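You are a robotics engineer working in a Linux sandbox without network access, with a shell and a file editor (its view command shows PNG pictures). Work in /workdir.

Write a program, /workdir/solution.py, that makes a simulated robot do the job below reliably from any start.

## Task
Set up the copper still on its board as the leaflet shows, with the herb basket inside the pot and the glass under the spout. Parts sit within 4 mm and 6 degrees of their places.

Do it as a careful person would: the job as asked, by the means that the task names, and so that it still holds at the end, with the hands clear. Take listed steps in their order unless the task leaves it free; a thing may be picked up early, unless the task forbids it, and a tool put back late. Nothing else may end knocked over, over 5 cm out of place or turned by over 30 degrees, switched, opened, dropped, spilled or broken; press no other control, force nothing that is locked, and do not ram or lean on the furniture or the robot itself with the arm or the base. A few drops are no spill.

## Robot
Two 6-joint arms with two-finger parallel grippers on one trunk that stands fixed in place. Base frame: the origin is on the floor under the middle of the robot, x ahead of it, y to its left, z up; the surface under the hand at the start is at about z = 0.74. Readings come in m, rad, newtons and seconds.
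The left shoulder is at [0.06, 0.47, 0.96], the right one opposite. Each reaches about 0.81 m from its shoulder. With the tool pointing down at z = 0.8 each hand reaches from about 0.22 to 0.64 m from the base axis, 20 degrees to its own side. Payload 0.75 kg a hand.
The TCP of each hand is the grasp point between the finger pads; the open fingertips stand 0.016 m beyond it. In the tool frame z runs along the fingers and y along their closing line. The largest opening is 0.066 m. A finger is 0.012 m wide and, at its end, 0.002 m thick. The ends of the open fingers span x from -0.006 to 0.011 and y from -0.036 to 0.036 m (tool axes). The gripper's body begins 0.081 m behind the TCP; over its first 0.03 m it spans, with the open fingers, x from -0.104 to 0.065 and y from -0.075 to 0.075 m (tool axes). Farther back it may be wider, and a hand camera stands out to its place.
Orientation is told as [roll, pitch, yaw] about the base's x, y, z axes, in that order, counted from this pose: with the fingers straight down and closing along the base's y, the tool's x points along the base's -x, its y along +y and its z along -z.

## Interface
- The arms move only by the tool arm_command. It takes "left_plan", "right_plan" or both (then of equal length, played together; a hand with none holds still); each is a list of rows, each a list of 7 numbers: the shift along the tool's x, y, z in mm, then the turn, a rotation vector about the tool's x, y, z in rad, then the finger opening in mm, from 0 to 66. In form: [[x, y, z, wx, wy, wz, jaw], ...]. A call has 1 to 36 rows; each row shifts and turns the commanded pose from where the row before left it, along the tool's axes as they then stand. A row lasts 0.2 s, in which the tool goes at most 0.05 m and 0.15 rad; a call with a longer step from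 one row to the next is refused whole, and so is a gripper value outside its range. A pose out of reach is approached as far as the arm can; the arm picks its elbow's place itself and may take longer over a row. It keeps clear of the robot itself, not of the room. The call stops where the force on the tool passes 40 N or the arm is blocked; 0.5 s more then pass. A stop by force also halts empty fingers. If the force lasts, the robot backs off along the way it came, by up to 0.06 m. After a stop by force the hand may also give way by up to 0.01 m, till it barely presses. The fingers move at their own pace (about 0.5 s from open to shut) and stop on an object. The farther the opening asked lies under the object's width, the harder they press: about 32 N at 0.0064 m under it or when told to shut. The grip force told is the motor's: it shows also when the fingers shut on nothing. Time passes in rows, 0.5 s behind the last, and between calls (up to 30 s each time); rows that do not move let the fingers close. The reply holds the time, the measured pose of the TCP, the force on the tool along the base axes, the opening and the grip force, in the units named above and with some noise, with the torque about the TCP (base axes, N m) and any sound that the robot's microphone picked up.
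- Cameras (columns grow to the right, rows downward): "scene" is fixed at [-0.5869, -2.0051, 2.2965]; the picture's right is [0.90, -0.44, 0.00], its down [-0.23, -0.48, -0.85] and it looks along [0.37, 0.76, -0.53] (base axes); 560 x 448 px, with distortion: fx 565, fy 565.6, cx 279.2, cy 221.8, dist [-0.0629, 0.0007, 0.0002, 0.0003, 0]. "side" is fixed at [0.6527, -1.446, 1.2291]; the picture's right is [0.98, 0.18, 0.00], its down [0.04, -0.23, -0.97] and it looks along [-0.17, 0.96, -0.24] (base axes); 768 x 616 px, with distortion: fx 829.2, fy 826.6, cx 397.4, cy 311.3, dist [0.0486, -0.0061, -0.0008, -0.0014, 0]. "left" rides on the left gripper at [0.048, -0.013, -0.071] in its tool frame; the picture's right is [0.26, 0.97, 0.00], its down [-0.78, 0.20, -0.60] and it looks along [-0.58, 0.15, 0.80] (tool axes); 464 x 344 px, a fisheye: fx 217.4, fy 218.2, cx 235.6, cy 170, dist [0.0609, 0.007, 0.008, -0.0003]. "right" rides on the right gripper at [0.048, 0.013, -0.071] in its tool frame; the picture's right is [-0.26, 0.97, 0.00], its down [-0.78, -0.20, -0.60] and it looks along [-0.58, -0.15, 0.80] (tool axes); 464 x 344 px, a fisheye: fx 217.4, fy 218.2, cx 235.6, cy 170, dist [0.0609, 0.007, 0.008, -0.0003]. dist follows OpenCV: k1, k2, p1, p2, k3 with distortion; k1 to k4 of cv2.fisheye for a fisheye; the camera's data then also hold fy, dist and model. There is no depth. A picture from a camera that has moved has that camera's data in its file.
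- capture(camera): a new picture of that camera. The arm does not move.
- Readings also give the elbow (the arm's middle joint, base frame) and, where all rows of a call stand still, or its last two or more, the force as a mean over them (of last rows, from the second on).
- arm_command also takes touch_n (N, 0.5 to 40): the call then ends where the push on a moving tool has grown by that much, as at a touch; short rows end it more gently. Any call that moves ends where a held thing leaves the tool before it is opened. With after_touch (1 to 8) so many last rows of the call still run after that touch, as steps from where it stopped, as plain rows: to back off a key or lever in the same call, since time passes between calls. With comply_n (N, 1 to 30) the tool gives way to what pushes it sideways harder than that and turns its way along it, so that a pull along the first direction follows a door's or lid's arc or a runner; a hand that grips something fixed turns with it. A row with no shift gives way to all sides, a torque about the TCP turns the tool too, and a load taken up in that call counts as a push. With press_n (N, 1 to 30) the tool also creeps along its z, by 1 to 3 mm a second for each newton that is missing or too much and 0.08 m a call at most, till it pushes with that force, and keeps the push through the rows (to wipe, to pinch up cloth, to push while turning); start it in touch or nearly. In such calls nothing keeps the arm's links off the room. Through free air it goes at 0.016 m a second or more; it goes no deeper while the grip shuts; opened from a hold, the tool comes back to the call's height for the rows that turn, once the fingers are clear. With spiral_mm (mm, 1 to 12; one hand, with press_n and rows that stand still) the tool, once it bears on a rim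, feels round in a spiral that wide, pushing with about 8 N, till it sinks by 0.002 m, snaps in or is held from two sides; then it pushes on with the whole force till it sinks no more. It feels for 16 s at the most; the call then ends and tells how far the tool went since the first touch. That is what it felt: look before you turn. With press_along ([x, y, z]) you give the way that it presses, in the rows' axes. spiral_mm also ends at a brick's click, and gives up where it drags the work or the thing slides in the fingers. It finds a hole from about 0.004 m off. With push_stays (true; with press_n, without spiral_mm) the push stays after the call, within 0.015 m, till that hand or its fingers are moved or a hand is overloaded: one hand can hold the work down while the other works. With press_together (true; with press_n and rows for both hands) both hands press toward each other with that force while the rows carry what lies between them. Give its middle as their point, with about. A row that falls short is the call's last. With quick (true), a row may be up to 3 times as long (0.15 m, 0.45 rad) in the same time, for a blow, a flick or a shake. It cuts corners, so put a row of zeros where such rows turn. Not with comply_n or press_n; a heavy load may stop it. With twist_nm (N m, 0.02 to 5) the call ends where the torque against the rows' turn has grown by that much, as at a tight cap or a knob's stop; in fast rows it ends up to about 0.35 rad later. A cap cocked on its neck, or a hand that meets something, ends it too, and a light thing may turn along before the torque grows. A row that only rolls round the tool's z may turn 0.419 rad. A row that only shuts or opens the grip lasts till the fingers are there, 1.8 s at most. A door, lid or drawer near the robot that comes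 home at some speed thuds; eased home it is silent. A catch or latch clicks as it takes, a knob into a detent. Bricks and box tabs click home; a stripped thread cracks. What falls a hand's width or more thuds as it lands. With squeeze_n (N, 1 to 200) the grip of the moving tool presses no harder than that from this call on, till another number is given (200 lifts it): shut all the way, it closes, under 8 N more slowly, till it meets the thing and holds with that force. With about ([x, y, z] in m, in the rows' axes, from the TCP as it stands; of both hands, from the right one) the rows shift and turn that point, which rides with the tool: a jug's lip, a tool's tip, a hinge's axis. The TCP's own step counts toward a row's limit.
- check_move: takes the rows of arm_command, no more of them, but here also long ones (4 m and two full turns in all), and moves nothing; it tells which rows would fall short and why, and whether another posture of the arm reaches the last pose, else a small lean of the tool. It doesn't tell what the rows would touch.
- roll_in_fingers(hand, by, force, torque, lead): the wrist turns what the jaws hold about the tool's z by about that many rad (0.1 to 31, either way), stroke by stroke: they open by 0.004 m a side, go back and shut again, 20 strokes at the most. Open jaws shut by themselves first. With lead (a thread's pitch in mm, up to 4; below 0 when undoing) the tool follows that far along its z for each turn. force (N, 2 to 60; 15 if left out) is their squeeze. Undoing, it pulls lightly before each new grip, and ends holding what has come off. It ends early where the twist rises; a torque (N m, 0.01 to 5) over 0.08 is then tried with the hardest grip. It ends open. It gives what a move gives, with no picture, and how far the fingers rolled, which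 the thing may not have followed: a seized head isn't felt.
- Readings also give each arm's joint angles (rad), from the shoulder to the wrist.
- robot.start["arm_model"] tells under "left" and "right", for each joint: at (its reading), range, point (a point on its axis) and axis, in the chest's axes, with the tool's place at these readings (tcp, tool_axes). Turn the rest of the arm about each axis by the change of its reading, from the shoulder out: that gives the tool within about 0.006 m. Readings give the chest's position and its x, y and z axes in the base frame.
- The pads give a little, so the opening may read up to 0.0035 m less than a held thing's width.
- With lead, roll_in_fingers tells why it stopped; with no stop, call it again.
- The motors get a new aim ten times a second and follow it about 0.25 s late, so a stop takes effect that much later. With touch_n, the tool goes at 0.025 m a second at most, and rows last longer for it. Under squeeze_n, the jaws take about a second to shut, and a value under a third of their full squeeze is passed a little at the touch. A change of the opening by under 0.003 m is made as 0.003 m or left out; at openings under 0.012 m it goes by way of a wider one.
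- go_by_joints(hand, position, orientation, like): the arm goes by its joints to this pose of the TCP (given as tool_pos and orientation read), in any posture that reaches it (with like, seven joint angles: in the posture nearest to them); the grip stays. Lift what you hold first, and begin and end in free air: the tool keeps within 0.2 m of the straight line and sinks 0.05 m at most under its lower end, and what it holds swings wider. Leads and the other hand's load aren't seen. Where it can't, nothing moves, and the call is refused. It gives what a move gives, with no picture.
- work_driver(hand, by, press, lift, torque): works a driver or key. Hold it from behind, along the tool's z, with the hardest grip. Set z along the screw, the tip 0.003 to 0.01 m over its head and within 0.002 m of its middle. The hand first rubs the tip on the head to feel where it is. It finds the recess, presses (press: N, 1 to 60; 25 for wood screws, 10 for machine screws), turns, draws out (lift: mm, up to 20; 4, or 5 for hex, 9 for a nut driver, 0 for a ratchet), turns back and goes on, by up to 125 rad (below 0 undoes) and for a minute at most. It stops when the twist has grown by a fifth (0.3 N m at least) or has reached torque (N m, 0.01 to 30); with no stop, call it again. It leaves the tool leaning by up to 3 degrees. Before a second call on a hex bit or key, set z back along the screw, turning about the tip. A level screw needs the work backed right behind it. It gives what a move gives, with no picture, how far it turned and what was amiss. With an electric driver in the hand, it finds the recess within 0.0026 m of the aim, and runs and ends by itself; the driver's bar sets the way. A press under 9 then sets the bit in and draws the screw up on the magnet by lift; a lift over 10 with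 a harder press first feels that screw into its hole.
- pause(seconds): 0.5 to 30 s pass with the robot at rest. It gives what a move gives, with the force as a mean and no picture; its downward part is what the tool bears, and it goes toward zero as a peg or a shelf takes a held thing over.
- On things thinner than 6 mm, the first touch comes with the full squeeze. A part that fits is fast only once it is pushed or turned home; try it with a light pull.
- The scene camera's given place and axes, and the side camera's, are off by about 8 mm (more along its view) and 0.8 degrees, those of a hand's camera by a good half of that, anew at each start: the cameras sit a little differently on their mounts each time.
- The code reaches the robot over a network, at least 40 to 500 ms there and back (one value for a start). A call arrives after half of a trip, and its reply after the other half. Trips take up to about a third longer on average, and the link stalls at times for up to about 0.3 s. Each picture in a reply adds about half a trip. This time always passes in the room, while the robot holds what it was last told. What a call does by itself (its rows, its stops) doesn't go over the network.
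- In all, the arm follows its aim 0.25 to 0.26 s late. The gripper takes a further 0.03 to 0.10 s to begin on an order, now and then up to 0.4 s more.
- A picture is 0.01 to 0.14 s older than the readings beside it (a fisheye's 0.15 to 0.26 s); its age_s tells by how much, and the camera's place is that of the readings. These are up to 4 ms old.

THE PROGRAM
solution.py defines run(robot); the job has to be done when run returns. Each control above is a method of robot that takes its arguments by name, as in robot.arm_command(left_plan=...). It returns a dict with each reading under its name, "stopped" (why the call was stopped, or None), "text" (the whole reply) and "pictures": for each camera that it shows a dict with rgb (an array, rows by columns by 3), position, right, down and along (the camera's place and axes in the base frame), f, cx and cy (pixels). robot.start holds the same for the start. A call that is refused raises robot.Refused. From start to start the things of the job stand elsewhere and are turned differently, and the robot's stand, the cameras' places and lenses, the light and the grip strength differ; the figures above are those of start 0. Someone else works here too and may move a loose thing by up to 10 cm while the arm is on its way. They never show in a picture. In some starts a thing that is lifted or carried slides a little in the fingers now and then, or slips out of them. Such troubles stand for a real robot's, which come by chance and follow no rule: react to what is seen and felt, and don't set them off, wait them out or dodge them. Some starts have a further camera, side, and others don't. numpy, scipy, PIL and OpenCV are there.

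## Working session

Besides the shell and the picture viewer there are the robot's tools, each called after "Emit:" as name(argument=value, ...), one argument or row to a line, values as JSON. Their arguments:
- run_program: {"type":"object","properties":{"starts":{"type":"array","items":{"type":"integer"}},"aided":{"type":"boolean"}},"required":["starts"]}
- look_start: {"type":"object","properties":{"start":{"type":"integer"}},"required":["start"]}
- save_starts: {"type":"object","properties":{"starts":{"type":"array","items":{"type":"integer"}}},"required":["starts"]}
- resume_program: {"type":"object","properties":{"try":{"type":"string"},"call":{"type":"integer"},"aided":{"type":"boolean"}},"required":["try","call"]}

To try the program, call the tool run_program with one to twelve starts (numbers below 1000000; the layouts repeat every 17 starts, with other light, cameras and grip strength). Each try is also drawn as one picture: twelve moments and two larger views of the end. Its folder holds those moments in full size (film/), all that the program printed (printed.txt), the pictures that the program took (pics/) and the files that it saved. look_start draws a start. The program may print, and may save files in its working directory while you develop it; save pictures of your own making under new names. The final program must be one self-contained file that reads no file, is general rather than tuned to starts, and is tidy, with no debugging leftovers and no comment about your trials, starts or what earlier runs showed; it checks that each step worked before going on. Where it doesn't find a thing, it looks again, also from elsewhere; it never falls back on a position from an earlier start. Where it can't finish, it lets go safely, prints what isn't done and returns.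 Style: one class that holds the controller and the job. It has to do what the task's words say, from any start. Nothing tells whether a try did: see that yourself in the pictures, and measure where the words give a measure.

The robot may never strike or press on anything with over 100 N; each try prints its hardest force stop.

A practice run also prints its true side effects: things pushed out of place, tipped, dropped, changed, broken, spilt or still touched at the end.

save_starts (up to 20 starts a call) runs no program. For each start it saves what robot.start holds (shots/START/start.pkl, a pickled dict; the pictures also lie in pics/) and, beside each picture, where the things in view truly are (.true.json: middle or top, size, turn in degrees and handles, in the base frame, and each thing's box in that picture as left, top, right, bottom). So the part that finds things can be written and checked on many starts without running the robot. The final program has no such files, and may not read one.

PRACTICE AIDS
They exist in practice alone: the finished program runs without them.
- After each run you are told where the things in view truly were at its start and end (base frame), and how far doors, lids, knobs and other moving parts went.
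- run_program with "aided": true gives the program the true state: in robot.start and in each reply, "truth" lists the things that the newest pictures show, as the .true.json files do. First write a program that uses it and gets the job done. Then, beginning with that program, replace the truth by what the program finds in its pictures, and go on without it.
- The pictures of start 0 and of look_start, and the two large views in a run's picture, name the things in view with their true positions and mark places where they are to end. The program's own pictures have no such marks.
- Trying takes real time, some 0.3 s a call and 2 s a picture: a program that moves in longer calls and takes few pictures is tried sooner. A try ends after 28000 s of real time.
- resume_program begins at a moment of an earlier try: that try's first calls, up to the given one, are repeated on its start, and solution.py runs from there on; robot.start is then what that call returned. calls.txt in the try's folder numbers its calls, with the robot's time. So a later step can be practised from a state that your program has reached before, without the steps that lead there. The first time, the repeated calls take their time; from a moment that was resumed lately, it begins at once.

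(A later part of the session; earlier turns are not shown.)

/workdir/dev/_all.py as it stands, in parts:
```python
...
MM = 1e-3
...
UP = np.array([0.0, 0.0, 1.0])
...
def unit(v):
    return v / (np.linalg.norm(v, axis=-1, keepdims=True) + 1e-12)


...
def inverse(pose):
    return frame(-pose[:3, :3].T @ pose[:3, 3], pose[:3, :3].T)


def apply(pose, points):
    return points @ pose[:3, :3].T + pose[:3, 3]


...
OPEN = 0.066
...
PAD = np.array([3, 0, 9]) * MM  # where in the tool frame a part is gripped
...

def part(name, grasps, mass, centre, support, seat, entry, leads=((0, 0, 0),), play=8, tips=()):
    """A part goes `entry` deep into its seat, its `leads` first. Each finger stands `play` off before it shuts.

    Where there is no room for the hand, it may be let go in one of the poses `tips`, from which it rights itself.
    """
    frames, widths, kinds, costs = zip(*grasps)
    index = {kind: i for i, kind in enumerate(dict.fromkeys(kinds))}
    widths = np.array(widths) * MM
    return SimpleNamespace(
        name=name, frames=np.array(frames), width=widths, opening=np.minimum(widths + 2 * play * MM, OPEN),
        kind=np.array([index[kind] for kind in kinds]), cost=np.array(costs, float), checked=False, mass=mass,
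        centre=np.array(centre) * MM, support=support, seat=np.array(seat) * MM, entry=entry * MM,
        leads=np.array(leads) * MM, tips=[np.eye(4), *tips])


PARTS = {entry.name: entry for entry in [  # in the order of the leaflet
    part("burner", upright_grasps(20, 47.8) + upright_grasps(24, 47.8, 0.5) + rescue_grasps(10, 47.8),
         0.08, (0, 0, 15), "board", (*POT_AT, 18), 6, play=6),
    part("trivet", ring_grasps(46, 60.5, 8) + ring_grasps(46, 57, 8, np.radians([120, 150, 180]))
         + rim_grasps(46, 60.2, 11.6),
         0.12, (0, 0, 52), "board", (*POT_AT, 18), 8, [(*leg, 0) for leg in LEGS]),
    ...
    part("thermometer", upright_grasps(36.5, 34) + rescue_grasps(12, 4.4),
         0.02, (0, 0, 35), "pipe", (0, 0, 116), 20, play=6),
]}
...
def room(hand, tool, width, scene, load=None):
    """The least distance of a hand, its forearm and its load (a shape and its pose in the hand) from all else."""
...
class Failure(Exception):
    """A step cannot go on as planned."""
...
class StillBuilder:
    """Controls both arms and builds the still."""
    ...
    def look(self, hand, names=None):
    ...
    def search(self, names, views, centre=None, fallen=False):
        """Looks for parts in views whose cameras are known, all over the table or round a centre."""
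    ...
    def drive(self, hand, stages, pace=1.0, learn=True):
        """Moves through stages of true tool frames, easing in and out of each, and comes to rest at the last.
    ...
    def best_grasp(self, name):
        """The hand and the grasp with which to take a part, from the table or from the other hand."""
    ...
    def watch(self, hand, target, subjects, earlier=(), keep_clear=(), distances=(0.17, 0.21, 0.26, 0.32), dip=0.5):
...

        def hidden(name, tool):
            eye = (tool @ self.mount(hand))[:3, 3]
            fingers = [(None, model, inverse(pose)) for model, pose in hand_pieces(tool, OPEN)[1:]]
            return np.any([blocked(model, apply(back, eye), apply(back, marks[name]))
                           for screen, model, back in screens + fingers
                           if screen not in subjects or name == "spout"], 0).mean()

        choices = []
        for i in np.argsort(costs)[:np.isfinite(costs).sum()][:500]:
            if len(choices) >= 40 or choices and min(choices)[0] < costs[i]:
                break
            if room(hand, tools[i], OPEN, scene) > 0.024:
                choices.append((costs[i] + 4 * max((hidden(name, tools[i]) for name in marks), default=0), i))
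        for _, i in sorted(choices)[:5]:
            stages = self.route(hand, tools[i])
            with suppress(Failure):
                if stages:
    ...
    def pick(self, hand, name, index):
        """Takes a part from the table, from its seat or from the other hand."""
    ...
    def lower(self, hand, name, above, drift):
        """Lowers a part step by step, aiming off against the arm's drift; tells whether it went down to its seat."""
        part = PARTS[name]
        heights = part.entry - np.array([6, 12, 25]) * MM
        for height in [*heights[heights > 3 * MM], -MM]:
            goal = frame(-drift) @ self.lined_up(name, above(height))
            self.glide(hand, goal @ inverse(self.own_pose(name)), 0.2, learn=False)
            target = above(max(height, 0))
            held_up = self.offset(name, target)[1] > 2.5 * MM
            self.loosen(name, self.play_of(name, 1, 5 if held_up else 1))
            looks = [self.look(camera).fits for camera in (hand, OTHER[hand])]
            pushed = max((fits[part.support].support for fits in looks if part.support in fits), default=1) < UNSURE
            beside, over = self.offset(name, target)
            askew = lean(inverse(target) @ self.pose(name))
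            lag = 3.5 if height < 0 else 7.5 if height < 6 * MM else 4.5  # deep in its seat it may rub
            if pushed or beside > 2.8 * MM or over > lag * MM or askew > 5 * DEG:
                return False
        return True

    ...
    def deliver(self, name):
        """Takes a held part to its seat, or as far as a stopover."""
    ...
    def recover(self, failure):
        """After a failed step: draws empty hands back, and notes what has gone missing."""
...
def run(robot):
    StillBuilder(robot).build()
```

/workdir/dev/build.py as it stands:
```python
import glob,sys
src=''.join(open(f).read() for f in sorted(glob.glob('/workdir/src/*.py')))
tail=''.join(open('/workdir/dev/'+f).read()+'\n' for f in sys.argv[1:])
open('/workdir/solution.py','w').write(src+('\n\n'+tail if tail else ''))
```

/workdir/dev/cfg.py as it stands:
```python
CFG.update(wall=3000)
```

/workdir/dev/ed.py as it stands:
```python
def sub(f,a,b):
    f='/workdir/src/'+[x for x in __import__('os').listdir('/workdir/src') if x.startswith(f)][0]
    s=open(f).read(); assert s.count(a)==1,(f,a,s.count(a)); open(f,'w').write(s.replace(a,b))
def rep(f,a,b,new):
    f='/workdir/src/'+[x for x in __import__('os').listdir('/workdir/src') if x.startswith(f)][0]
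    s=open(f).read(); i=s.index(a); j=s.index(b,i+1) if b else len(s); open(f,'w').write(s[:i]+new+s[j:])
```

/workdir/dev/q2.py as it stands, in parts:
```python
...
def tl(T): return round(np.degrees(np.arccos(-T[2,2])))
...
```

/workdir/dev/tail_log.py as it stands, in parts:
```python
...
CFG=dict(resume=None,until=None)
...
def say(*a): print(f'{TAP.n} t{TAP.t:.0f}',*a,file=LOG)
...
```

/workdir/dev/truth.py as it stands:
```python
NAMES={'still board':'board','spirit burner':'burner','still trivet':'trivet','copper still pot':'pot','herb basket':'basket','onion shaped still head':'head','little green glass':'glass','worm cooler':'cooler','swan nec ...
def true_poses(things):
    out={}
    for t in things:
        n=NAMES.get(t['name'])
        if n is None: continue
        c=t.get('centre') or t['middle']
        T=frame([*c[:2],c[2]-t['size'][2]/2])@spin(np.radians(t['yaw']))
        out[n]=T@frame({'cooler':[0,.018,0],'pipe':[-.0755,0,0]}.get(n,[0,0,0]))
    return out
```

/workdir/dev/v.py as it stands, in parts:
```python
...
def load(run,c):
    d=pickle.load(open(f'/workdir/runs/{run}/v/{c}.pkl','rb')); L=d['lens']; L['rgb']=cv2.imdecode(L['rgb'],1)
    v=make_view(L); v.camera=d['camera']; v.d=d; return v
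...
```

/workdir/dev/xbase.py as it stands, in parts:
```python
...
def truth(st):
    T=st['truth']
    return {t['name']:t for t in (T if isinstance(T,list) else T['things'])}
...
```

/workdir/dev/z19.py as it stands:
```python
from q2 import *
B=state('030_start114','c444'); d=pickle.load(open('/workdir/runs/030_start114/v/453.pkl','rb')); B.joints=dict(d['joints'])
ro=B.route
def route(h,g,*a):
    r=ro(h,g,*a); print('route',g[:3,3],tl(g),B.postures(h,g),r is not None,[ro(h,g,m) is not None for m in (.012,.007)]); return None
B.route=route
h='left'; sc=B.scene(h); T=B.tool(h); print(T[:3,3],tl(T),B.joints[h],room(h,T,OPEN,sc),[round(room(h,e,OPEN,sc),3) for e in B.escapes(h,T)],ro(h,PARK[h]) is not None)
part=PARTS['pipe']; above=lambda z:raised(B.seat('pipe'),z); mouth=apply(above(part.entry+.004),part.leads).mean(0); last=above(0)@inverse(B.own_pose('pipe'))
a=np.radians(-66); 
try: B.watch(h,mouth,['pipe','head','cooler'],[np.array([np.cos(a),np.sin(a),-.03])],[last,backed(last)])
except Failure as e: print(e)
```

```bash
cd /workdir/dev; export OMP_NUM_THREADS=1 OPENBLAS_NUM_THREADS=1; cat > e31.py <<'EOF'
from ed import *
rep('6d','''        choices = []
        for i in np.argsort(costs)[:np.isfinite(costs).sum()][:500]:''',None,'''        choices, waiting = [], list(np.argsort(costs)[:np.isfinite(costs).sum()][:500])
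        for margin in [0.02] * 4 + [0.012] * 6:
            while waiting and len(choices) < 40 and costs[waiting[0]] < min(choices, default=[np.inf])[0]:
                i = waiting.pop(0)
                if room(hand, tools[i], OPEN, scene) > 0.024:
                    choices.append((costs[i] + 4 * max((hidden(name, tools[i]) for name in marks), default=0), i))
            if not choices:
                break
            choices.sort()
            i = choices.pop(0)[1]
            stages = self.route(hand, tools[i], margin)
            with suppress(Failure):
                if stages:
                    self.drive(hand, stages, 1.0 if margin > 0.015 else 0.75)
                    view = self.look(hand)
                    view.way = ways[i]
                    return view
        raise Failure(f"the {hand} camera finds no place to look from")
''')
EOF
python e31.py; sed -i 's/r=ro(h,g,\*a); print.*/r=ro(h,g,*a); print("route",g[:3,3],tl(g),a,r is not None); return None/' z19.py; python z19.py | tail -12; cat > th2.py <<'EOF'
from q2 import *
import re
rows=[]
for f in sorted(glob.glob('/workdir/runs/02[24567]_*/log.txt')+glob.glob('/workdir/runs/030_*/log.txt')):
    L=open(f).read().split('\n'); run=f.split('/')[-2]
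    for i,l in enumerate(L):
        m=re.search(r'^(\d+) .*LET_GO (\w+) thermometer',l)
        if m:
            b=[x for x in L[i-3:i] if ' look ' in x][-1]; a=[x for x in L[i:i+9] if ' look ' in x][:2]
            try:
                s=np.array(re.search(r'seat \(([^)]*)\)',b)[1].split(),float); t0=int(re.search(r'tilt (\d+)',b)[1]); t1=int(re.search(r'tilt (\d+)',a[0])[1]); t2=int(re.search(r'tilt (\d+)',a[1])[1]); z=int(re.search(r'true z(\d+)',b)[1])
            except Exception: continue
            d=pickle.load(open(f'/workdir/runs/{run}/v/{b.split()[0]}.pkl','rb')); T=d['tools'][m[2]]; P=d['poses']['thermometer']
            g=apply(inverse(P)@T,PAD)*1e3; side=T[:3,1]; fw=unit(np.cross(side,UP)); fw*=np.sign(fw@T[:3,2])
            rows.append((s[2],z,round(s@side,1),round(s@fw,1),tl(T),round(float(g@(P[:3,:3].T@fw)),1),round(g[2],1),t0,t1,t2,run[-8:]))
print('dz truez side fwd tilt gripfwd gripz t0 t1 t2')
for r in sorted(rows,key=lambda r:(r[-2]>1,r[0])): print(*r)
EOF
python th2.py
```

```text
[0.41 0.06 1.03] 90 [ 0.55  0.39  1.85  1.9   1.15 -2.26] 0.03 [np.float64(0.019), np.float64(-0.005), np.float64(0.022), np.float64(0.017), np.float64(0.006), np.float64(0.03), 0.03, np.float64(0.03), 0.03, 0.03] True
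route [ 0.24 -0.12  1.03] 90 (0.02,) False
route [ 0.23 -0.06  1.03] 90 (0.02,) True
route [ 0.37 -0.    0.97] 90 (0.02,) True
route [0.27 0.04 1.01] 75 (0.02,) True
route [0.55 0.16 1.08] 60 (0.012,) True
route [0.61 0.16 1.03] 75 (0.012,) True
route [0.59 0.11 0.98] 90 (0.012,) True
route [0.24 0.01 1.03] 90 (0.012,) True
route [0.52 0.1  1.06] 60 (0.012,) True
route [0.48 0.08 1.1 ] 45 (0.012,) True
the left camera finds no place to look from
dz truez side fwd tilt gripfwd gripz t0 t1 t2
0.1 1036 -0.7 1.0 44 -1.3 37.3 1 0 0 start109
0.4 1036 0.3 0.2 38 -0.5 35.7 1 0 0 _start28
0.5 1036 -0.1 -0.3 66 -1.0 37.4 1 0 0 _start26
0.5 1036 0.6 0.7 44 -0.8 35.7 1 0 0 _start32
0.5 1036 -0.3 0.2 90 0.1 36.6 1 0 0 _start51
0.5 1036 -0.6 1.1 45 -0.1 36.6 1 0 0 _start58
0.5 1036 0.3 -0.8 66 -0.4 37.0 1 0 0 _start75
0.5 1036 0.2 0.2 45 -0.4 36.3 0 0 0 _start78
0.5 1036 -0.1 -0.4 44 -0.1 36.9 0 0 0 start105
0.5 1036 0.4 -0.7 90 0.0 35.5 1 0 0 start124
0.6 1036 -0.8 0.1 66 -2.3 36.5 1 0 0 _start58
0.6 1036 -0.8 0.8 74 -0.9 36.2 1 0 0 _start55
0.6 1036 -0.8 0.8 53 -0.3 36.2 0 0 0 start102
0.6 1036 0.1 0.6 66 -0.4 35.9 1 0 0 start112
0.6 1036 0.3 0.4 45 -0.2 37.6 0 0 0 start116
0.6 1036 -0.5 -0.1 67 1.2 35.8 0 0 0 start117
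0.7 1036 0.1 1.1 45 -0.7 35.9 0 0 0 _start54
0.7 1036 0.6 0.1 61 -0.4 36.5 1 0 0 _start72
0.7 1036 1.0 -0.7 29 -0.5 37.8 1 0 0 start103
0.8 1036 0.4 -0.1 91 -0.5 36.6 1 0 0 _start73
0.8 1036 1.0 0.0 60 0.1 37.0 0 0 0 start108
0.9 1036 -1.3 1.2 61 -1.0 36.8 1 0 0 _start33
0.9 1036 -0.3 0.5 60 0.6 35.8 0 0 0 _start53
1.0 1037 -0.9 0.2 62 -1.0 37.6 2 1 0 _start38
1.0 1036 0.4 1.5 60 -0.8 36.5 1 0 0 start106
1.5 1037 -0.5 0.0 90 -0.9 36.9 0 0 0 _start22
1.5 1037 -0.7 0.0 59 2.0 37.0 0 0 0 _start30
1.7 1037 -0.7 0.4 67 -1.0 33.7 1 0 0 start111
1.8 1037 0.3 0.2 90 -1.0 37.3 0 0 0 _start56
-1.5 1034 0.2 1.0 88 -2.5 42.6 1 180 180 start107
-1.3 1036 0.1 1.1 58 -1.7 38.2 6 6 6 start109
-0.8 1036 0.5 -0.7 58 -2.0 37.8 6 6 6 _start32
-0.7 1036 0.5 0.7 57 -3.2 37.9 5 6 6 _start53
-0.7 1036 -0.4 0.9 57 -4.9 36.9 5 5 5 _start58
-0.7 1036 0.7 0.8 57 -0.9 36.6 4 7 7 start109
-0.1 1037 -0.0 1.2 57 -3.4 37.6 6 6 6 start105
0.1 1036 0.0 1.6 57 0.7 35.0 2 7 7 _start53
0.2 1036 -0.6 1.6 44 -1.5 36.3 1 5 5 start109
0.4 1036 -0.8 0.4 65 -0.3 36.2 2 5 5 _start73
0.4 1036 0.1 0.8 45 -0.3 37.5 1 4 4 start105
0.4 1036 -0.2 -0.7 53 -1.0 36.8 1 2 2 start110
0.4 1036 0.8 0.4 66 0.3 36.2 1 6 6 start109
0.5 1036 0.0 1.2 61 0.9 36.2 1 7 7 _start50
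0.5 1036 -0.1 0.9 60 0.0 36.0 1 5 5 _start50
0.5 1036 -0.3 0.6 60 0.0 37.7 0 3 3 _start50
0.5 1036 0.4 0.4 59 -0.8 42.6 0 3 3 start114
0.5 1036 -0.1 -0.8 55 -1.0 37.1 1 4 4 start115
0.6 1036 0.5 0.8 67 -0.9 37.3 1 4 4 _start32
0.6 1036 0.2 1.1 67 -0.5 36.8 1 5 5 _start78
0.6 1036 -0.3 0.2 54 -1.2 36.8 2 6 6 start115
0.7 1036 -0.9 1.2 90 -0.3 36.6 1 7 7 _start50
0.7 1036 0.1 0.6 67 -0.1 36.5 1 5 5 _start61
0.7 1036 -1.0 1.1 44 -0.3 37.0 0 4 4 _start78
0.8 1036 -0.8 0.6 53 0.5 36.3 1 5 5 _start32
0.8 1036 0.1 0.6 59 0.6 36.5 2 4 4 _start59
0.8 1036 0.7 -0.1 43 0.4 37.1 0 3 3 _start78
0.8 1036 0.1 -0.1 53 -0.3 36.8 0 5 5 start108
0.9 1038 -0.3 0.0 58 -3.5 38.3 7 7 7 _start32
0.9 1036 -0.2 -0.3 52 0.0 36.3 0 3 3 _start53
0.9 1036 -0.8 0.8 46 0.1 36.8 1 6 6 _start78
0.9 1036 0.7 -0.3 60 0.4 36.6 0 2 2 start104
0.9 1036 -0.2 -0.8 53 -0.6 36.4 1 7 7 start113
0.9 1036 0.6 -0.5 44 -1.0 37.9 1 2 2 start115
1.0 1036 -0.2 -1.0 53 -1.2 37.2 0 4 4 start113
1.0 1036 -0.4 -0.2 52 0.6 35.3 0 3 3 start113
1.1 1036 -0.8 1.8 38 -0.8 35.3 0 7 7 start113
1.2 1036 -0.1 0.4 52 -1.7 36.5 1 5 5 start115
1.6 1036 0.8 0.6 58 -0.7 36.7 2 6 6 start115
```

```bash
cd /workdir/dev; cat > e32.py <<'EOF'
from ed import *
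sub('5_','''leads=((0, 0, 0),), play=8, tips=()):
    """A part goes `entry` deep into its seat, its `leads` first. Each finger stands `play` off before it shuts.

    Where there is no room for the hand, it may be let go in one of the poses `tips`, from which it rights itself.
''','''leads=((0, 0, 0),), play=8, tips=(), release=-1):
    """A part goes `entry` deep into its seat, its `leads` first, and is let go `release` above it.

    Each finger stands `play` off before it shuts. Where there is no room for the hand, the part may be let go in one
    of the poses `tips`, from which it rights itself.
''')
sub('5_','tips=[np.eye(4), *tips])','tips=[np.eye(4), *tips], release=release * MM)')
sub('5_','''"pipe", (0, 0, 116), 20, play=6),''','''"pipe", (0, 0, 116), 20, play=6, release=2),  # pressed down, it would tip over in its socket''')
sub('6e','for height in [*heights[heights > 3 * MM], -MM]:','for height in [*heights[heights > 3 * MM], part.release]:')
sub('6e','lag = 3.5 if height < 0 else','lag = 3.5 if height == part.release else')
EOF
python e32.py; cat >> tail_log.py <<'EOF'
_assemble=StillBuilder.assemble
def assemble_more(B):
    _assemble(B); say('ALLDONE'); keep=PARTS['thermometer'].release
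    for k in range(CFG.get('extra',0)):
        PARTS['thermometer'].release=CFG['heights'][k%len(CFG['heights'])]*MM; B.active='thermometer'; B.touched=1
        try:
            B.pick(*B.best_grasp('thermometer')); B.deliver('thermometer'); say('EXTRA',PARTS['thermometer'].release*1e3,'tilt',TAP.truth['thermometer'][0]['tilt'])
        except Failure as f: B.recover(f); _assemble(B)
    PARTS['thermometer'].release=keep
    if CFG.get('extra'): _assemble(B)
StillBuilder.assemble=assemble_more
EOF
echo "CFG.update(wall=4500,extra=6,heights=(2,-1,3.5))" > cfg.py; cd ..; python dev/build.py tail_log.py; awk 'length>120' src/*.py
```

```text
(no output)
```

Emit:
run_program(
  starts=[131,132,126,130,122,135,121,119],
  aided=true,
)

```text
start 131: the program ran to its end; ended at 2230 s after 819 calls; force stops 0; side effects: none; picture: runs/031_start131/film.png
truly, at the start (base frame, m): still board middle [0.472, -0.06, 0.798], turned -90.0 degrees; spirit burner middle [0.372, 0.264, 0.761], turned 126.0 degrees; still trivet middle [0.609, 0.335, 0.773], turned -169.0 degrees; copper still pot middle [0.49, 0.183, 0.792], turned -81.0 degrees; herb basket middle [0.451, 0.345, 0.772], turned -101.0 degrees; onion shaped still head middle [0.65, 0.129, 0.791], turned -51.0 degrees; little green glass middle [0.329, -0.056, 0.767], turned -9.0 degrees; worm cooler middle [0.317, -0.319, 0.788], turned 157.0 degrees; swan neck pipe middle [0.556, -0.41, 0.82], turned -100.0 degrees; dial thermometer middle [0.613, -0.116, 0.761], turned 2.0 degrees; short divider middle [0.4, 0.873, 0.771], turned -90.0 degrees; short divider middle [0.4, 0.91, 0.771], turned -90.0 degrees; short divider middle [0.4, 0.947, 0.771], turned -90.0 degrees;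 mould peg middle [0.545, 0.873, 0.782], turned -90.0 degrees; short divider holder middle [0.4, 0.929, 0.75], turned -90.0 degrees; mould peg middle [0.545, 0.91, 0.782], turned -90.0 degrees
truly, at the end (base frame, m): still board middle [0.472, -0.06, 0.798], turned -90.0 degrees; spirit burner middle [0.489, 0.018, 0.779], turned 174.0 degrees; still trivet middle [0.491, 0.017, 0.791], turned 150.0 degrees; copper still pot middle [0.492, 0.016, 0.868], turned -63.0 degrees; herb basket middle [0.66, 0.005, 0.772], turned -87.0 degrees; onion shaped still head middle [0.65, 0.129, 0.791], turned -51.0 degrees; little green glass middle [0.329, -0.056, 0.767], turned -9.0 degrees; worm cooler middle [0.317, -0.319, 0.788], turned 157.0 degrees; swan neck pipe middle [0.556, -0.41, 0.82], turned -100.0 degrees; dial thermometer middle [0.613, -0.116, 0.761], turned 2.0 degrees; thermometer holder middle [0.465, -0.285, 0.753], turned -90.0 degrees; pipe rest middle [0.555, -0.415, 0.791], turned -100.0 degrees
Trouble with the burner: the burner is not where it was
Trouble with the basket: the left arm was stopped: stopped in row 9 (left hand): the held thing left the tool; the commanded pose is now the measured one
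Trouble with the basket: the left arm was stopped: stopped in row 14 (left hand): the held thing left the tool; the commanded pose is now the measured one
Trouble with the basket: no hand can bring the basket to its place
Trouble with the basket: no hand can bring the basket to its place
Trouble with the basket: no hand can bring the basket to its place
Trouble with the basket: no hand can bring the basket to its place
Trouble with the basket: no hand can bring the basket to its place
Trouble with the basket: no hand can bring the basket to its place
Trouble with the basket: no hand can bring the basket to its place
Trouble with the basket: no hand can bring the basket to its place
Trouble with the basket: no hand can bring the basket to its place
Trouble with the basket: no hand can bring the basket to its place
Trouble with the basket: no hand can bring the basket to its place
Trouble with the basket: no hand can bring the basket to its place
Trouble with the basket: no hand can bring the basket to its place
Trouble with the basket: no hand can bring the basket to its place
Trouble with the basket: no hand can bring the basket to its place
Trouble with the basket: no hand can bring the basket to its place
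Trouble with the basket: no hand can bring the basket to its place
Trouble with the basket: no hand can bring the basket to its place
Trouble with the basket: no hand can bring the basket to its place
Trouble with the basket: no hand can bring the basket to its place
Giving up: the basket cannot be brought to its place
Not in place: basket, head, glass, cooler, pipe, thermometer
home: 3 wall 1954

start 132: the program ran to its end; ended at 1455 s after 720 calls; force stops 0; side effects: none; picture: runs/031_start132/film.png
truly, at the start (base frame, m): still board middle [0.438, -0.027, 0.798], turned -89.0 degrees; spirit burner middle [0.306, 0.216, 0.761], turned 60.0 degrees; still trivet middle [0.357, 0.347, 0.773], turned -174.0 degrees; copper still pot middle [0.514, 0.26, 0.792], turned -59.0 degrees; herb basket middle [0.64, 0.105, 0.772], turned 2.0 degrees; onion shaped still head middle [0.523, 0.412, 0.791], turned 97.0 degrees; little green glass middle [0.3, -0.078, 0.767], turned 74.0 degrees; worm cooler middle [0.464, -0.497, 0.788], turned -6.0 degrees; swan neck pipe middle [0.665, -0.231, 0.82], turned -84.0 degrees; dial thermometer middle [0.357, -0.221, 0.761], turned -39.0 degrees; thermometer holder middle [0.465, -0.235, 0.753], turned -90.0 degrees
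truly, at the end (base frame, m): still board middle [0.438, -0.027, 0.798], turned -89.0 degrees; spirit burner middle [0.454, 0.052, 0.779], turned -146.0 degrees; still trivet middle [0.454, 0.052, 0.791], turned 151.0 degrees; copper still pot middle [0.455, 0.051, 0.868], turned -77.0 degrees; herb basket middle [0.455, 0.05, 0.914], turned -42.0 degrees; onion shaped still head middle [0.455, 0.051, 0.959], turned 91.0 degrees; little green glass middle [0.385, -0.11, 0.785], turned -150.0 degrees; worm cooler middle [0.44, -0.109, 0.888], turned -91.0 degrees; swan neck pipe middle [0.456, -0.026, 0.988], turned -88.0 degrees; dial thermometer middle [0.455, 0.05, 1.057], turned -120.0 degrees; thermometer holder middle [0.465, -0.235, 0.753], turned -90.0 degrees
The still is set up.
home: 9 wall 1672

start 126: the program ran to its end; ended at 1835 s after 1012 calls; force stops 0; side effects: none; picture: runs/031_start126/film.png
truly, at the start (base frame, m): still board middle [0.551, 0.07, 0.798], turned 2.0 degrees; spirit burner middle [0.44, 0.241, 0.761], turned -7.0 degrees; still trivet middle [0.32, 0.136, 0.773], turned 6.0 degrees; copper still pot middle [0.594, 0.274, 0.792], turned 83.0 degrees; herb basket middle [0.471, 0.346, 0.772], turned -176.0 degrees; onion shaped still head middle [0.732, 0.405, 0.791], turned -30.0 degrees; little green glass middle [0.508, -0.265, 0.767], turned -163.0 degrees; worm cooler middle [0.342, -0.315, 0.788], turned 35.0 degrees; swan neck pipe middle [0.598, -0.172, 0.82], turned -98.0 degrees; dial thermometer middle [0.51, -0.387, 0.761], turned -133.0 degrees; thermometer holder middle [0.465, -0.185, 0.753], turned -90.0 degrees; pipe rest middle [0.597, -0.177, 0.791], turned -98.0 degrees
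truly, at the end (base frame, m): still board middle [0.551, 0.07, 0.798], turned 2.0 degrees; spirit burner middle [0.471, 0.086, 0.779], turned -50.0 degrees; still trivet middle [0.472, 0.085, 0.791], turned 2.0 degrees; copper still pot middle [0.473, 0.085, 0.868], turned -18.0 degrees; herb basket middle [0.473, 0.086, 0.914], turned 114.0 degrees; onion shaped still head middle [0.473, 0.086, 0.959], turned -20.0 degrees; little green glass middle [0.635, 0.019, 0.785], turned 162.0 degrees; worm cooler middle [0.633, 0.073, 0.888], turned 1.0 degrees; swan neck pipe middle [0.549, 0.088, 0.988], turned 2.0 degrees; dial thermometer middle [0.472, 0.086, 1.057], turned -116.0 degrees
Trouble with the pot: the pot is not where it was
The still is set up.
home: 9 wall 2151

start 130: the program ran to its end; ended at 1593 s after 779 calls; force stops 0; side effects: none; picture: runs/031_start130/film.png
truly, at the start (base frame, m): still board middle [0.426, -0.076, 0.798], turned 2.0 degrees; spirit burner middle [0.36, 0.083, 0.761], turned 1.0 degrees; still trivet middle [0.325, 0.24, 0.773], turned -90.0 degrees; copper still pot middle [0.523, 0.109, 0.792], turned 95.0 degrees; herb basket middle [0.383, 0.411, 0.772], turned 58.0 degrees; onion shaped still head middle [0.611, 0.323, 0.791], turned 167.0 degrees; little green glass middle [0.661, -0.285, 0.767], turned -116.0 degrees; worm cooler middle [0.461, -0.456, 0.788], turned 88.0 degrees; swan neck pipe middle [0.58, -0.351, 0.82], turned -90.0 degrees; dial thermometer middle [0.653, -0.179, 0.761], turned -85.0 degrees
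truly, at the end (base frame, m): still board middle [0.426, -0.076, 0.798], turned 2.0 degrees; spirit burner middle [0.348, -0.062, 0.779], turned -57.0 degrees; still trivet middle [0.347, -0.061, 0.791], turned 2.0 degrees; copper still pot middle [0.347, -0.062, 0.868], turned 71.0 degrees; herb basket middle [0.347, -0.063, 0.914], turned 112.0 degrees; onion shaped still head middle [0.348, -0.062, 0.959], turned 90.0 degrees; little green glass middle [0.51, -0.129, 0.785], turned -35.0 degrees; worm cooler middle [0.508, -0.073, 0.888], turned 1.0 degrees; swan neck pipe middle [0.424, -0.059, 0.988], turned 2.0 degrees; dial thermometer middle [0.348, -0.063, 1.057], turned -88.0 degrees; thermometer holder middle [0.465, -0.285, 0.753], turned -90.0 degrees; pipe rest middle [0.579, -0.355, 0.791], turned -89.0 degrees
Trouble with the glass: the glass is not where it was
The still is set up.
home: 9 wall 1888

start 122: the program ran to its end; ended at 1585 s after 964 calls; force stops 1, the hardest at 40 N; side effects: none; picture: runs/031_start122/film.png
truly, at the start (base frame, m): still board middle [0.495, -0.178, 0.798], turned 177.0 degrees; spirit burner middle [0.447, 0.342, 0.761], turned 155.0 degrees; still trivet middle [0.461, 0.216, 0.773], turned -98.0 degrees; copper still pot middle [0.565, 0.023, 0.792], turned -19.0 degrees; herb basket middle [0.305, 0.223, 0.772], turned -101.0 degrees; onion shaped still head middle [0.42, 0.045, 0.791], turned 69.0 degrees; little green glass middle [0.288, 0.03, 0.767], turned 141.0 degrees; worm cooler middle [0.335, -0.469, 0.788], turned -127.0 degrees; swan neck pipe middle [0.539, -0.409, 0.82], turned -93.0 degrees; dial thermometer middle [0.466, -0.448, 0.761], turned -77.0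 degrees; thermometer holder middle [0.415, -0.335, 0.753], turned -90.0 degrees; pipe rest middle [0.539, -0.413, 0.791], turned -93.0 degrees
truly, at the end (base frame, m): still board middle [0.495, -0.178, 0.798], turned 177.0 degrees; spirit burner middle [0.572, -0.2, 0.779], turned -7.0 degrees; still trivet middle [0.572, -0.2, 0.791], turned 177.0 degrees; copper still pot middle [0.573, -0.2, 0.868], turned -89.0 degrees; herb basket middle [0.573, -0.199, 0.914], turned -157.0 degrees; onion shaped still head middle [0.573, -0.2, 0.959], turned 42.0 degrees; little green glass middle [0.415, -0.118, 0.785], turned -75.0 degrees; worm cooler middle [0.413, -0.173, 0.888], turned 177.0 degrees; swan neck pipe middle [0.497, -0.196, 0.988], turned 177.0 degrees; dial thermometer middle [0.572, -0.2, 1.057], turned -178.0 degrees; thermometer holder middle [0.415, -0.335, 0.753], turned -90.0 degrees; pipe rest middle [0.539, -0.413, 0.791], turned -93.0 degrees
Trouble with the burner: the head seems to have moved
Trouble with the pipe: the right arm does not reach far enough with the pipe
The still is set up.
home: 9 wall 1924

start 135: the program ran to its end; ended at 1545 s after 810 calls; force stops 0; side effects: none; picture: runs/031_start135/film.png
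truly, at the start (base frame, m): still board middle [0.477, -0.045, 0.798], turned -92.0 degrees; spirit burner middle [0.623, 0.108, 0.761], turned -122.0 degrees; still trivet middle [0.411, 0.397, 0.773], turned -60.0 degrees; copper still pot middle [0.476, 0.195, 0.792], turned -85.0 degrees; herb basket middle [0.32, 0.091, 0.772], turned 75.0 degrees; onion shaped still head middle [0.586, 0.354, 0.791], turned -171.0 degrees; little green glass middle [0.365, -0.316, 0.767], turned -85.0 degrees; worm cooler middle [0.404, -0.452, 0.788], turned -18.0 degrees; swan neck pipe middle [0.594, -0.377, 0.82], turned -101.0 degrees; dial thermometer middle [0.292, -0.27, 0.761], turned 137.0 degrees; thermometer holder middle [0.465, -0.285, 0.753], turned -90.0 degrees
truly, at the end (base frame, m): still board middle [0.477, -0.045, 0.798], turned -92.0 degrees; spirit burner middle [0.497, 0.033, 0.779], turned -141.0 degrees; still trivet middle [0.498, 0.033, 0.791], turned 149.0 degrees; copper still pot middle [0.498, 0.032, 0.868], turned -27.0 degrees; herb basket middle [0.499, 0.032, 0.914], turned 171.0 degrees; onion shaped still head middle [0.499, 0.033, 0.959], turned -165.0 degrees; little green glass middle [0.42, -0.125, 0.785], turned 48.0 degrees; worm cooler middle [0.475, -0.126, 0.888], turned -93.0 degrees; swan neck pipe middle [0.495, -0.042, 0.988], turned -92.0 degrees; dial thermometer middle [0.498, 0.034, 1.057], turned 35.0 degrees; thermometer holder middle [0.465, -0.285, 0.753], turned -90.0 degrees
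The still is set up.
home: 9 wall 1777

start 121: the program ran to its end; ended at 1415 s after 894 calls; force stops 0; side effects: none; picture: runs/031_start121/film.png
truly, at the start (base frame, m): still board middle [0.587, 0.083, 0.798], turned -94.0 degrees; spirit burner middle [0.301, 0.013, 0.761], turned -67.0 degrees; still trivet middle [0.405, 0.436, 0.773], turned 15.0 degrees; copper still pot middle [0.381, 0.198, 0.792], turned 163.0 degrees; herb basket middle [0.555, 0.35, 0.772], turned 126.0 degrees; onion shaped still head middle [0.574, 0.553, 0.791], turned -177.0 degrees; little green glass middle [0.535, -0.396, 0.767], turned -41.0 degrees; worm cooler middle [0.373, -0.269, 0.788], turned -7.0 degrees; swan neck pipe middle [0.59, -0.218, 0.82], turned -78.0 degrees; dial thermometer middle [0.413, -0.122, 0.761], turned 31.0 degrees; thermometer holder middle [0.465, -0.185, 0.753], turned -90.0 degrees; pipe rest middle [0.591, -0.223, 0.791], turned -78.0 degrees
truly, at the end (base frame, m): still board middle [0.587, 0.083, 0.798], turned -94.0 degrees; spirit burner middle [0.609, 0.16, 0.779], turned 39.0 degrees; still trivet middle [0.611, 0.16, 0.791], turned -94.0 degrees; copper still pot middle [0.612, 0.159, 0.868], turned -62.0 degrees; herb basket middle [0.612, 0.159, 0.914], turned -174.0 degrees; onion shaped still head middle [0.612, 0.16, 0.959], turned -138.0 degrees; little green glass middle [0.528, 0.006, 0.785], turned -98.0 degrees; worm cooler middle [0.582, 0.001, 0.888], turned -94.0 degrees; swan neck pipe middle [0.607, 0.084, 0.988], turned -94.0 degrees; dial thermometer middle [0.612, 0.16, 1.057], turned 137.0 degrees
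The still is set up.
home: 9 wall 1740

start 119: the program ran to its end; ended at 1451 s after 823 calls; force stops 0; side effects: none; picture: runs/031_start119/film.png
truly, at the start (base frame, m): still board middle [0.473, -0.024, 0.798], turned -165.0 degrees; spirit burner middle [0.437, 0.195, 0.761], turned -146.0 degrees; still trivet middle [0.335, 0.319, 0.773], turned -83.0 degrees; copper still pot middle [0.519, 0.336, 0.792], turned -175.0 degrees; herb basket middle [0.747, 0.358, 0.772], turned -114.0 degrees; onion shaped still head middle [0.662, 0.184, 0.791], turned -108.0 degrees; little green glass middle [0.349, -0.208, 0.767], turned -179.0 degrees; worm cooler middle [0.421, -0.415, 0.788], turned -83.0 degrees; swan neck pipe middle [0.545, -0.333, 0.82], turned -86.0 degrees; dial thermometer middle [0.636, -0.302, 0.761], turned 118.0 degrees; thermometer holder middle [0.465, -0.285, 0.753], turned -90.0 degrees; pipe rest middle [0.546, -0.338, 0.791], turned -86.0 degrees
truly, at the end (base frame, m): still board middle [0.473, -0.024, 0.798], turned -165.0 degrees; spirit burner middle [0.552, -0.021, 0.779], turned 117.0 degrees; still trivet middle [0.553, -0.021, 0.791], turned -45.0 degrees; copper still pot middle [0.554, -0.022, 0.868], turned -157.0 degrees; herb basket middle [0.554, -0.022, 0.914], turned -147.0 degrees; onion shaped still head middle [0.554, -0.022, 0.959], turned -131.0 degrees; little green glass middle [0.378, 0.007, 0.785], turned -119.0 degrees; worm cooler middle [0.394, -0.045, 0.888], turned -164.0 degrees; swan neck pipe middle [0.481, -0.041, 0.988], turned -166.0 degrees; dial thermometer middle [0.554, -0.022, 1.057], turned 14.0 degrees; thermometer holder middle [0.465, -0.285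, 0.753], turned -90.0 degrees; pipe rest middle [0.545, -0.337, 0.791], turned -87.0 degrees
Trouble with the burner: the left arm finds no free way
Trouble with the burner: the left arm was stopped: stopped in row 8 (left hand): the held thing left the tool; the commanded pose is now the measured one
Trouble with the pipe: the right arm was stopped: stopped in row 5 (right hand): the held thing left the tool; the commanded pose is now the measured one
The still is set up.
home: 9 wall 1735
```

```bash
cd /workdir; ls; ls runs | tail -12; grep EXTRA runs/031_*/log.txt | head -80
```

```text
dev
pics
runs
shots
solution.py
src
src_016
src_018
src_022
src_025
src_026
start0
030_start115
030_start116
030_start117
030_start124
031_start119
031_start121
031_start122
031_start126
031_start130
031_start131
031_start132
031_start135
runs/031_start119/log.txt:589 t1083 EXTRA 2.0 tilt 5
runs/031_start119/log.txt:627 t1144 EXTRA -1.0 tilt 2
runs/031_start119/log.txt:669 t1203 EXTRA 3.5 tilt 6
runs/031_start119/log.txt:721 t1272 EXTRA 2.0 tilt 0
runs/031_start119/log.txt:764 t1338 EXTRA -1.0 tilt 0
runs/031_start119/log.txt:809 t1403 EXTRA 3.5 tilt 0
runs/031_start121/log.txt:641 t1072 EXTRA 2.0 tilt 4
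runs/031_start121/log.txt:683 t1127 EXTRA -1.0 tilt 2
runs/031_start121/log.txt:726 t1185 EXTRA 3.5 tilt 0
runs/031_start121/log.txt:780 t1249 EXTRA 2.0 tilt 6
runs/031_start121/log.txt:828 t1307 EXTRA -1.0 tilt 6
runs/031_start121/log.txt:881 t1374 EXTRA 3.5 tilt 0
runs/031_start122/log.txt:718 t1245 EXTRA 2.0 tilt 5
runs/031_start122/log.txt:764 t1303 EXTRA -1.0 tilt 7
runs/031_start122/log.txt:807 t1361 EXTRA 3.5 tilt 0
runs/031_start122/log.txt:859 t1427 EXTRA 2.0 tilt 6
runs/031_start122/log.txt:907 t1482 EXTRA -1.0 tilt 5
runs/031_start122/log.txt:949 t1534 EXTRA 3.5 tilt 7
runs/031_start126/log.txt:815 t1514 EXTRA -1.0 tilt 6
runs/031_start126/log.txt:854 t1572 EXTRA 3.5 tilt 2
runs/031_start126/log.txt:909 t1656 EXTRA 2.0 tilt 6
runs/031_start126/log.txt:956 t1724 EXTRA -1.0 tilt 5
runs/031_start126/log.txt:998 t1788 EXTRA 3.5 tilt 6
runs/031_start130/log.txt:547 t1169 EXTRA 2.0 tilt 0
runs/031_start130/log.txt:590 t1245 EXTRA -1.0 tilt 0
runs/031_start130/log.txt:629 t1315 EXTRA 3.5 tilt 3
runs/031_start130/log.txt:673 t1384 EXTRA 2.0 tilt 5
runs/031_start130/log.txt:722 t1468 EXTRA -1.0 tilt 5
runs/031_start130/log.txt:765 t1547 EXTRA 3.5 tilt 5
runs/031_start132/log.txt:491 t1041 EXTRA 2.0 tilt 5
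runs/031_start132/log.txt:540 t1123 EXTRA -1.0 tilt 0
runs/031_start132/log.txt:578 t1192 EXTRA 3.5 tilt 0
runs/031_start132/log.txt:622 t1267 EXTRA 2.0 tilt 0
runs/031_start132/log.txt:668 t1340 EXTRA -1.0 tilt 0
runs/031_start132/log.txt:707 t1409 EXTRA 3.5 tilt 3
runs/031_start135/log.txt:586 t1150 EXTRA 2.0 tilt 0
runs/031_start135/log.txt:628 t1220 EXTRA -1.0 tilt 2
runs/031_start135/log.txt:667 t1285 EXTRA 3.5 tilt 0
runs/031_start135/log.txt:711 t1354 EXTRA 2.0 tilt 0
runs/031_start135/log.txt:750 t1421 EXTRA -1.0 tilt 5
runs/031_start135/log.txt:797 t1498 EXTRA 3.5 tilt 0
```

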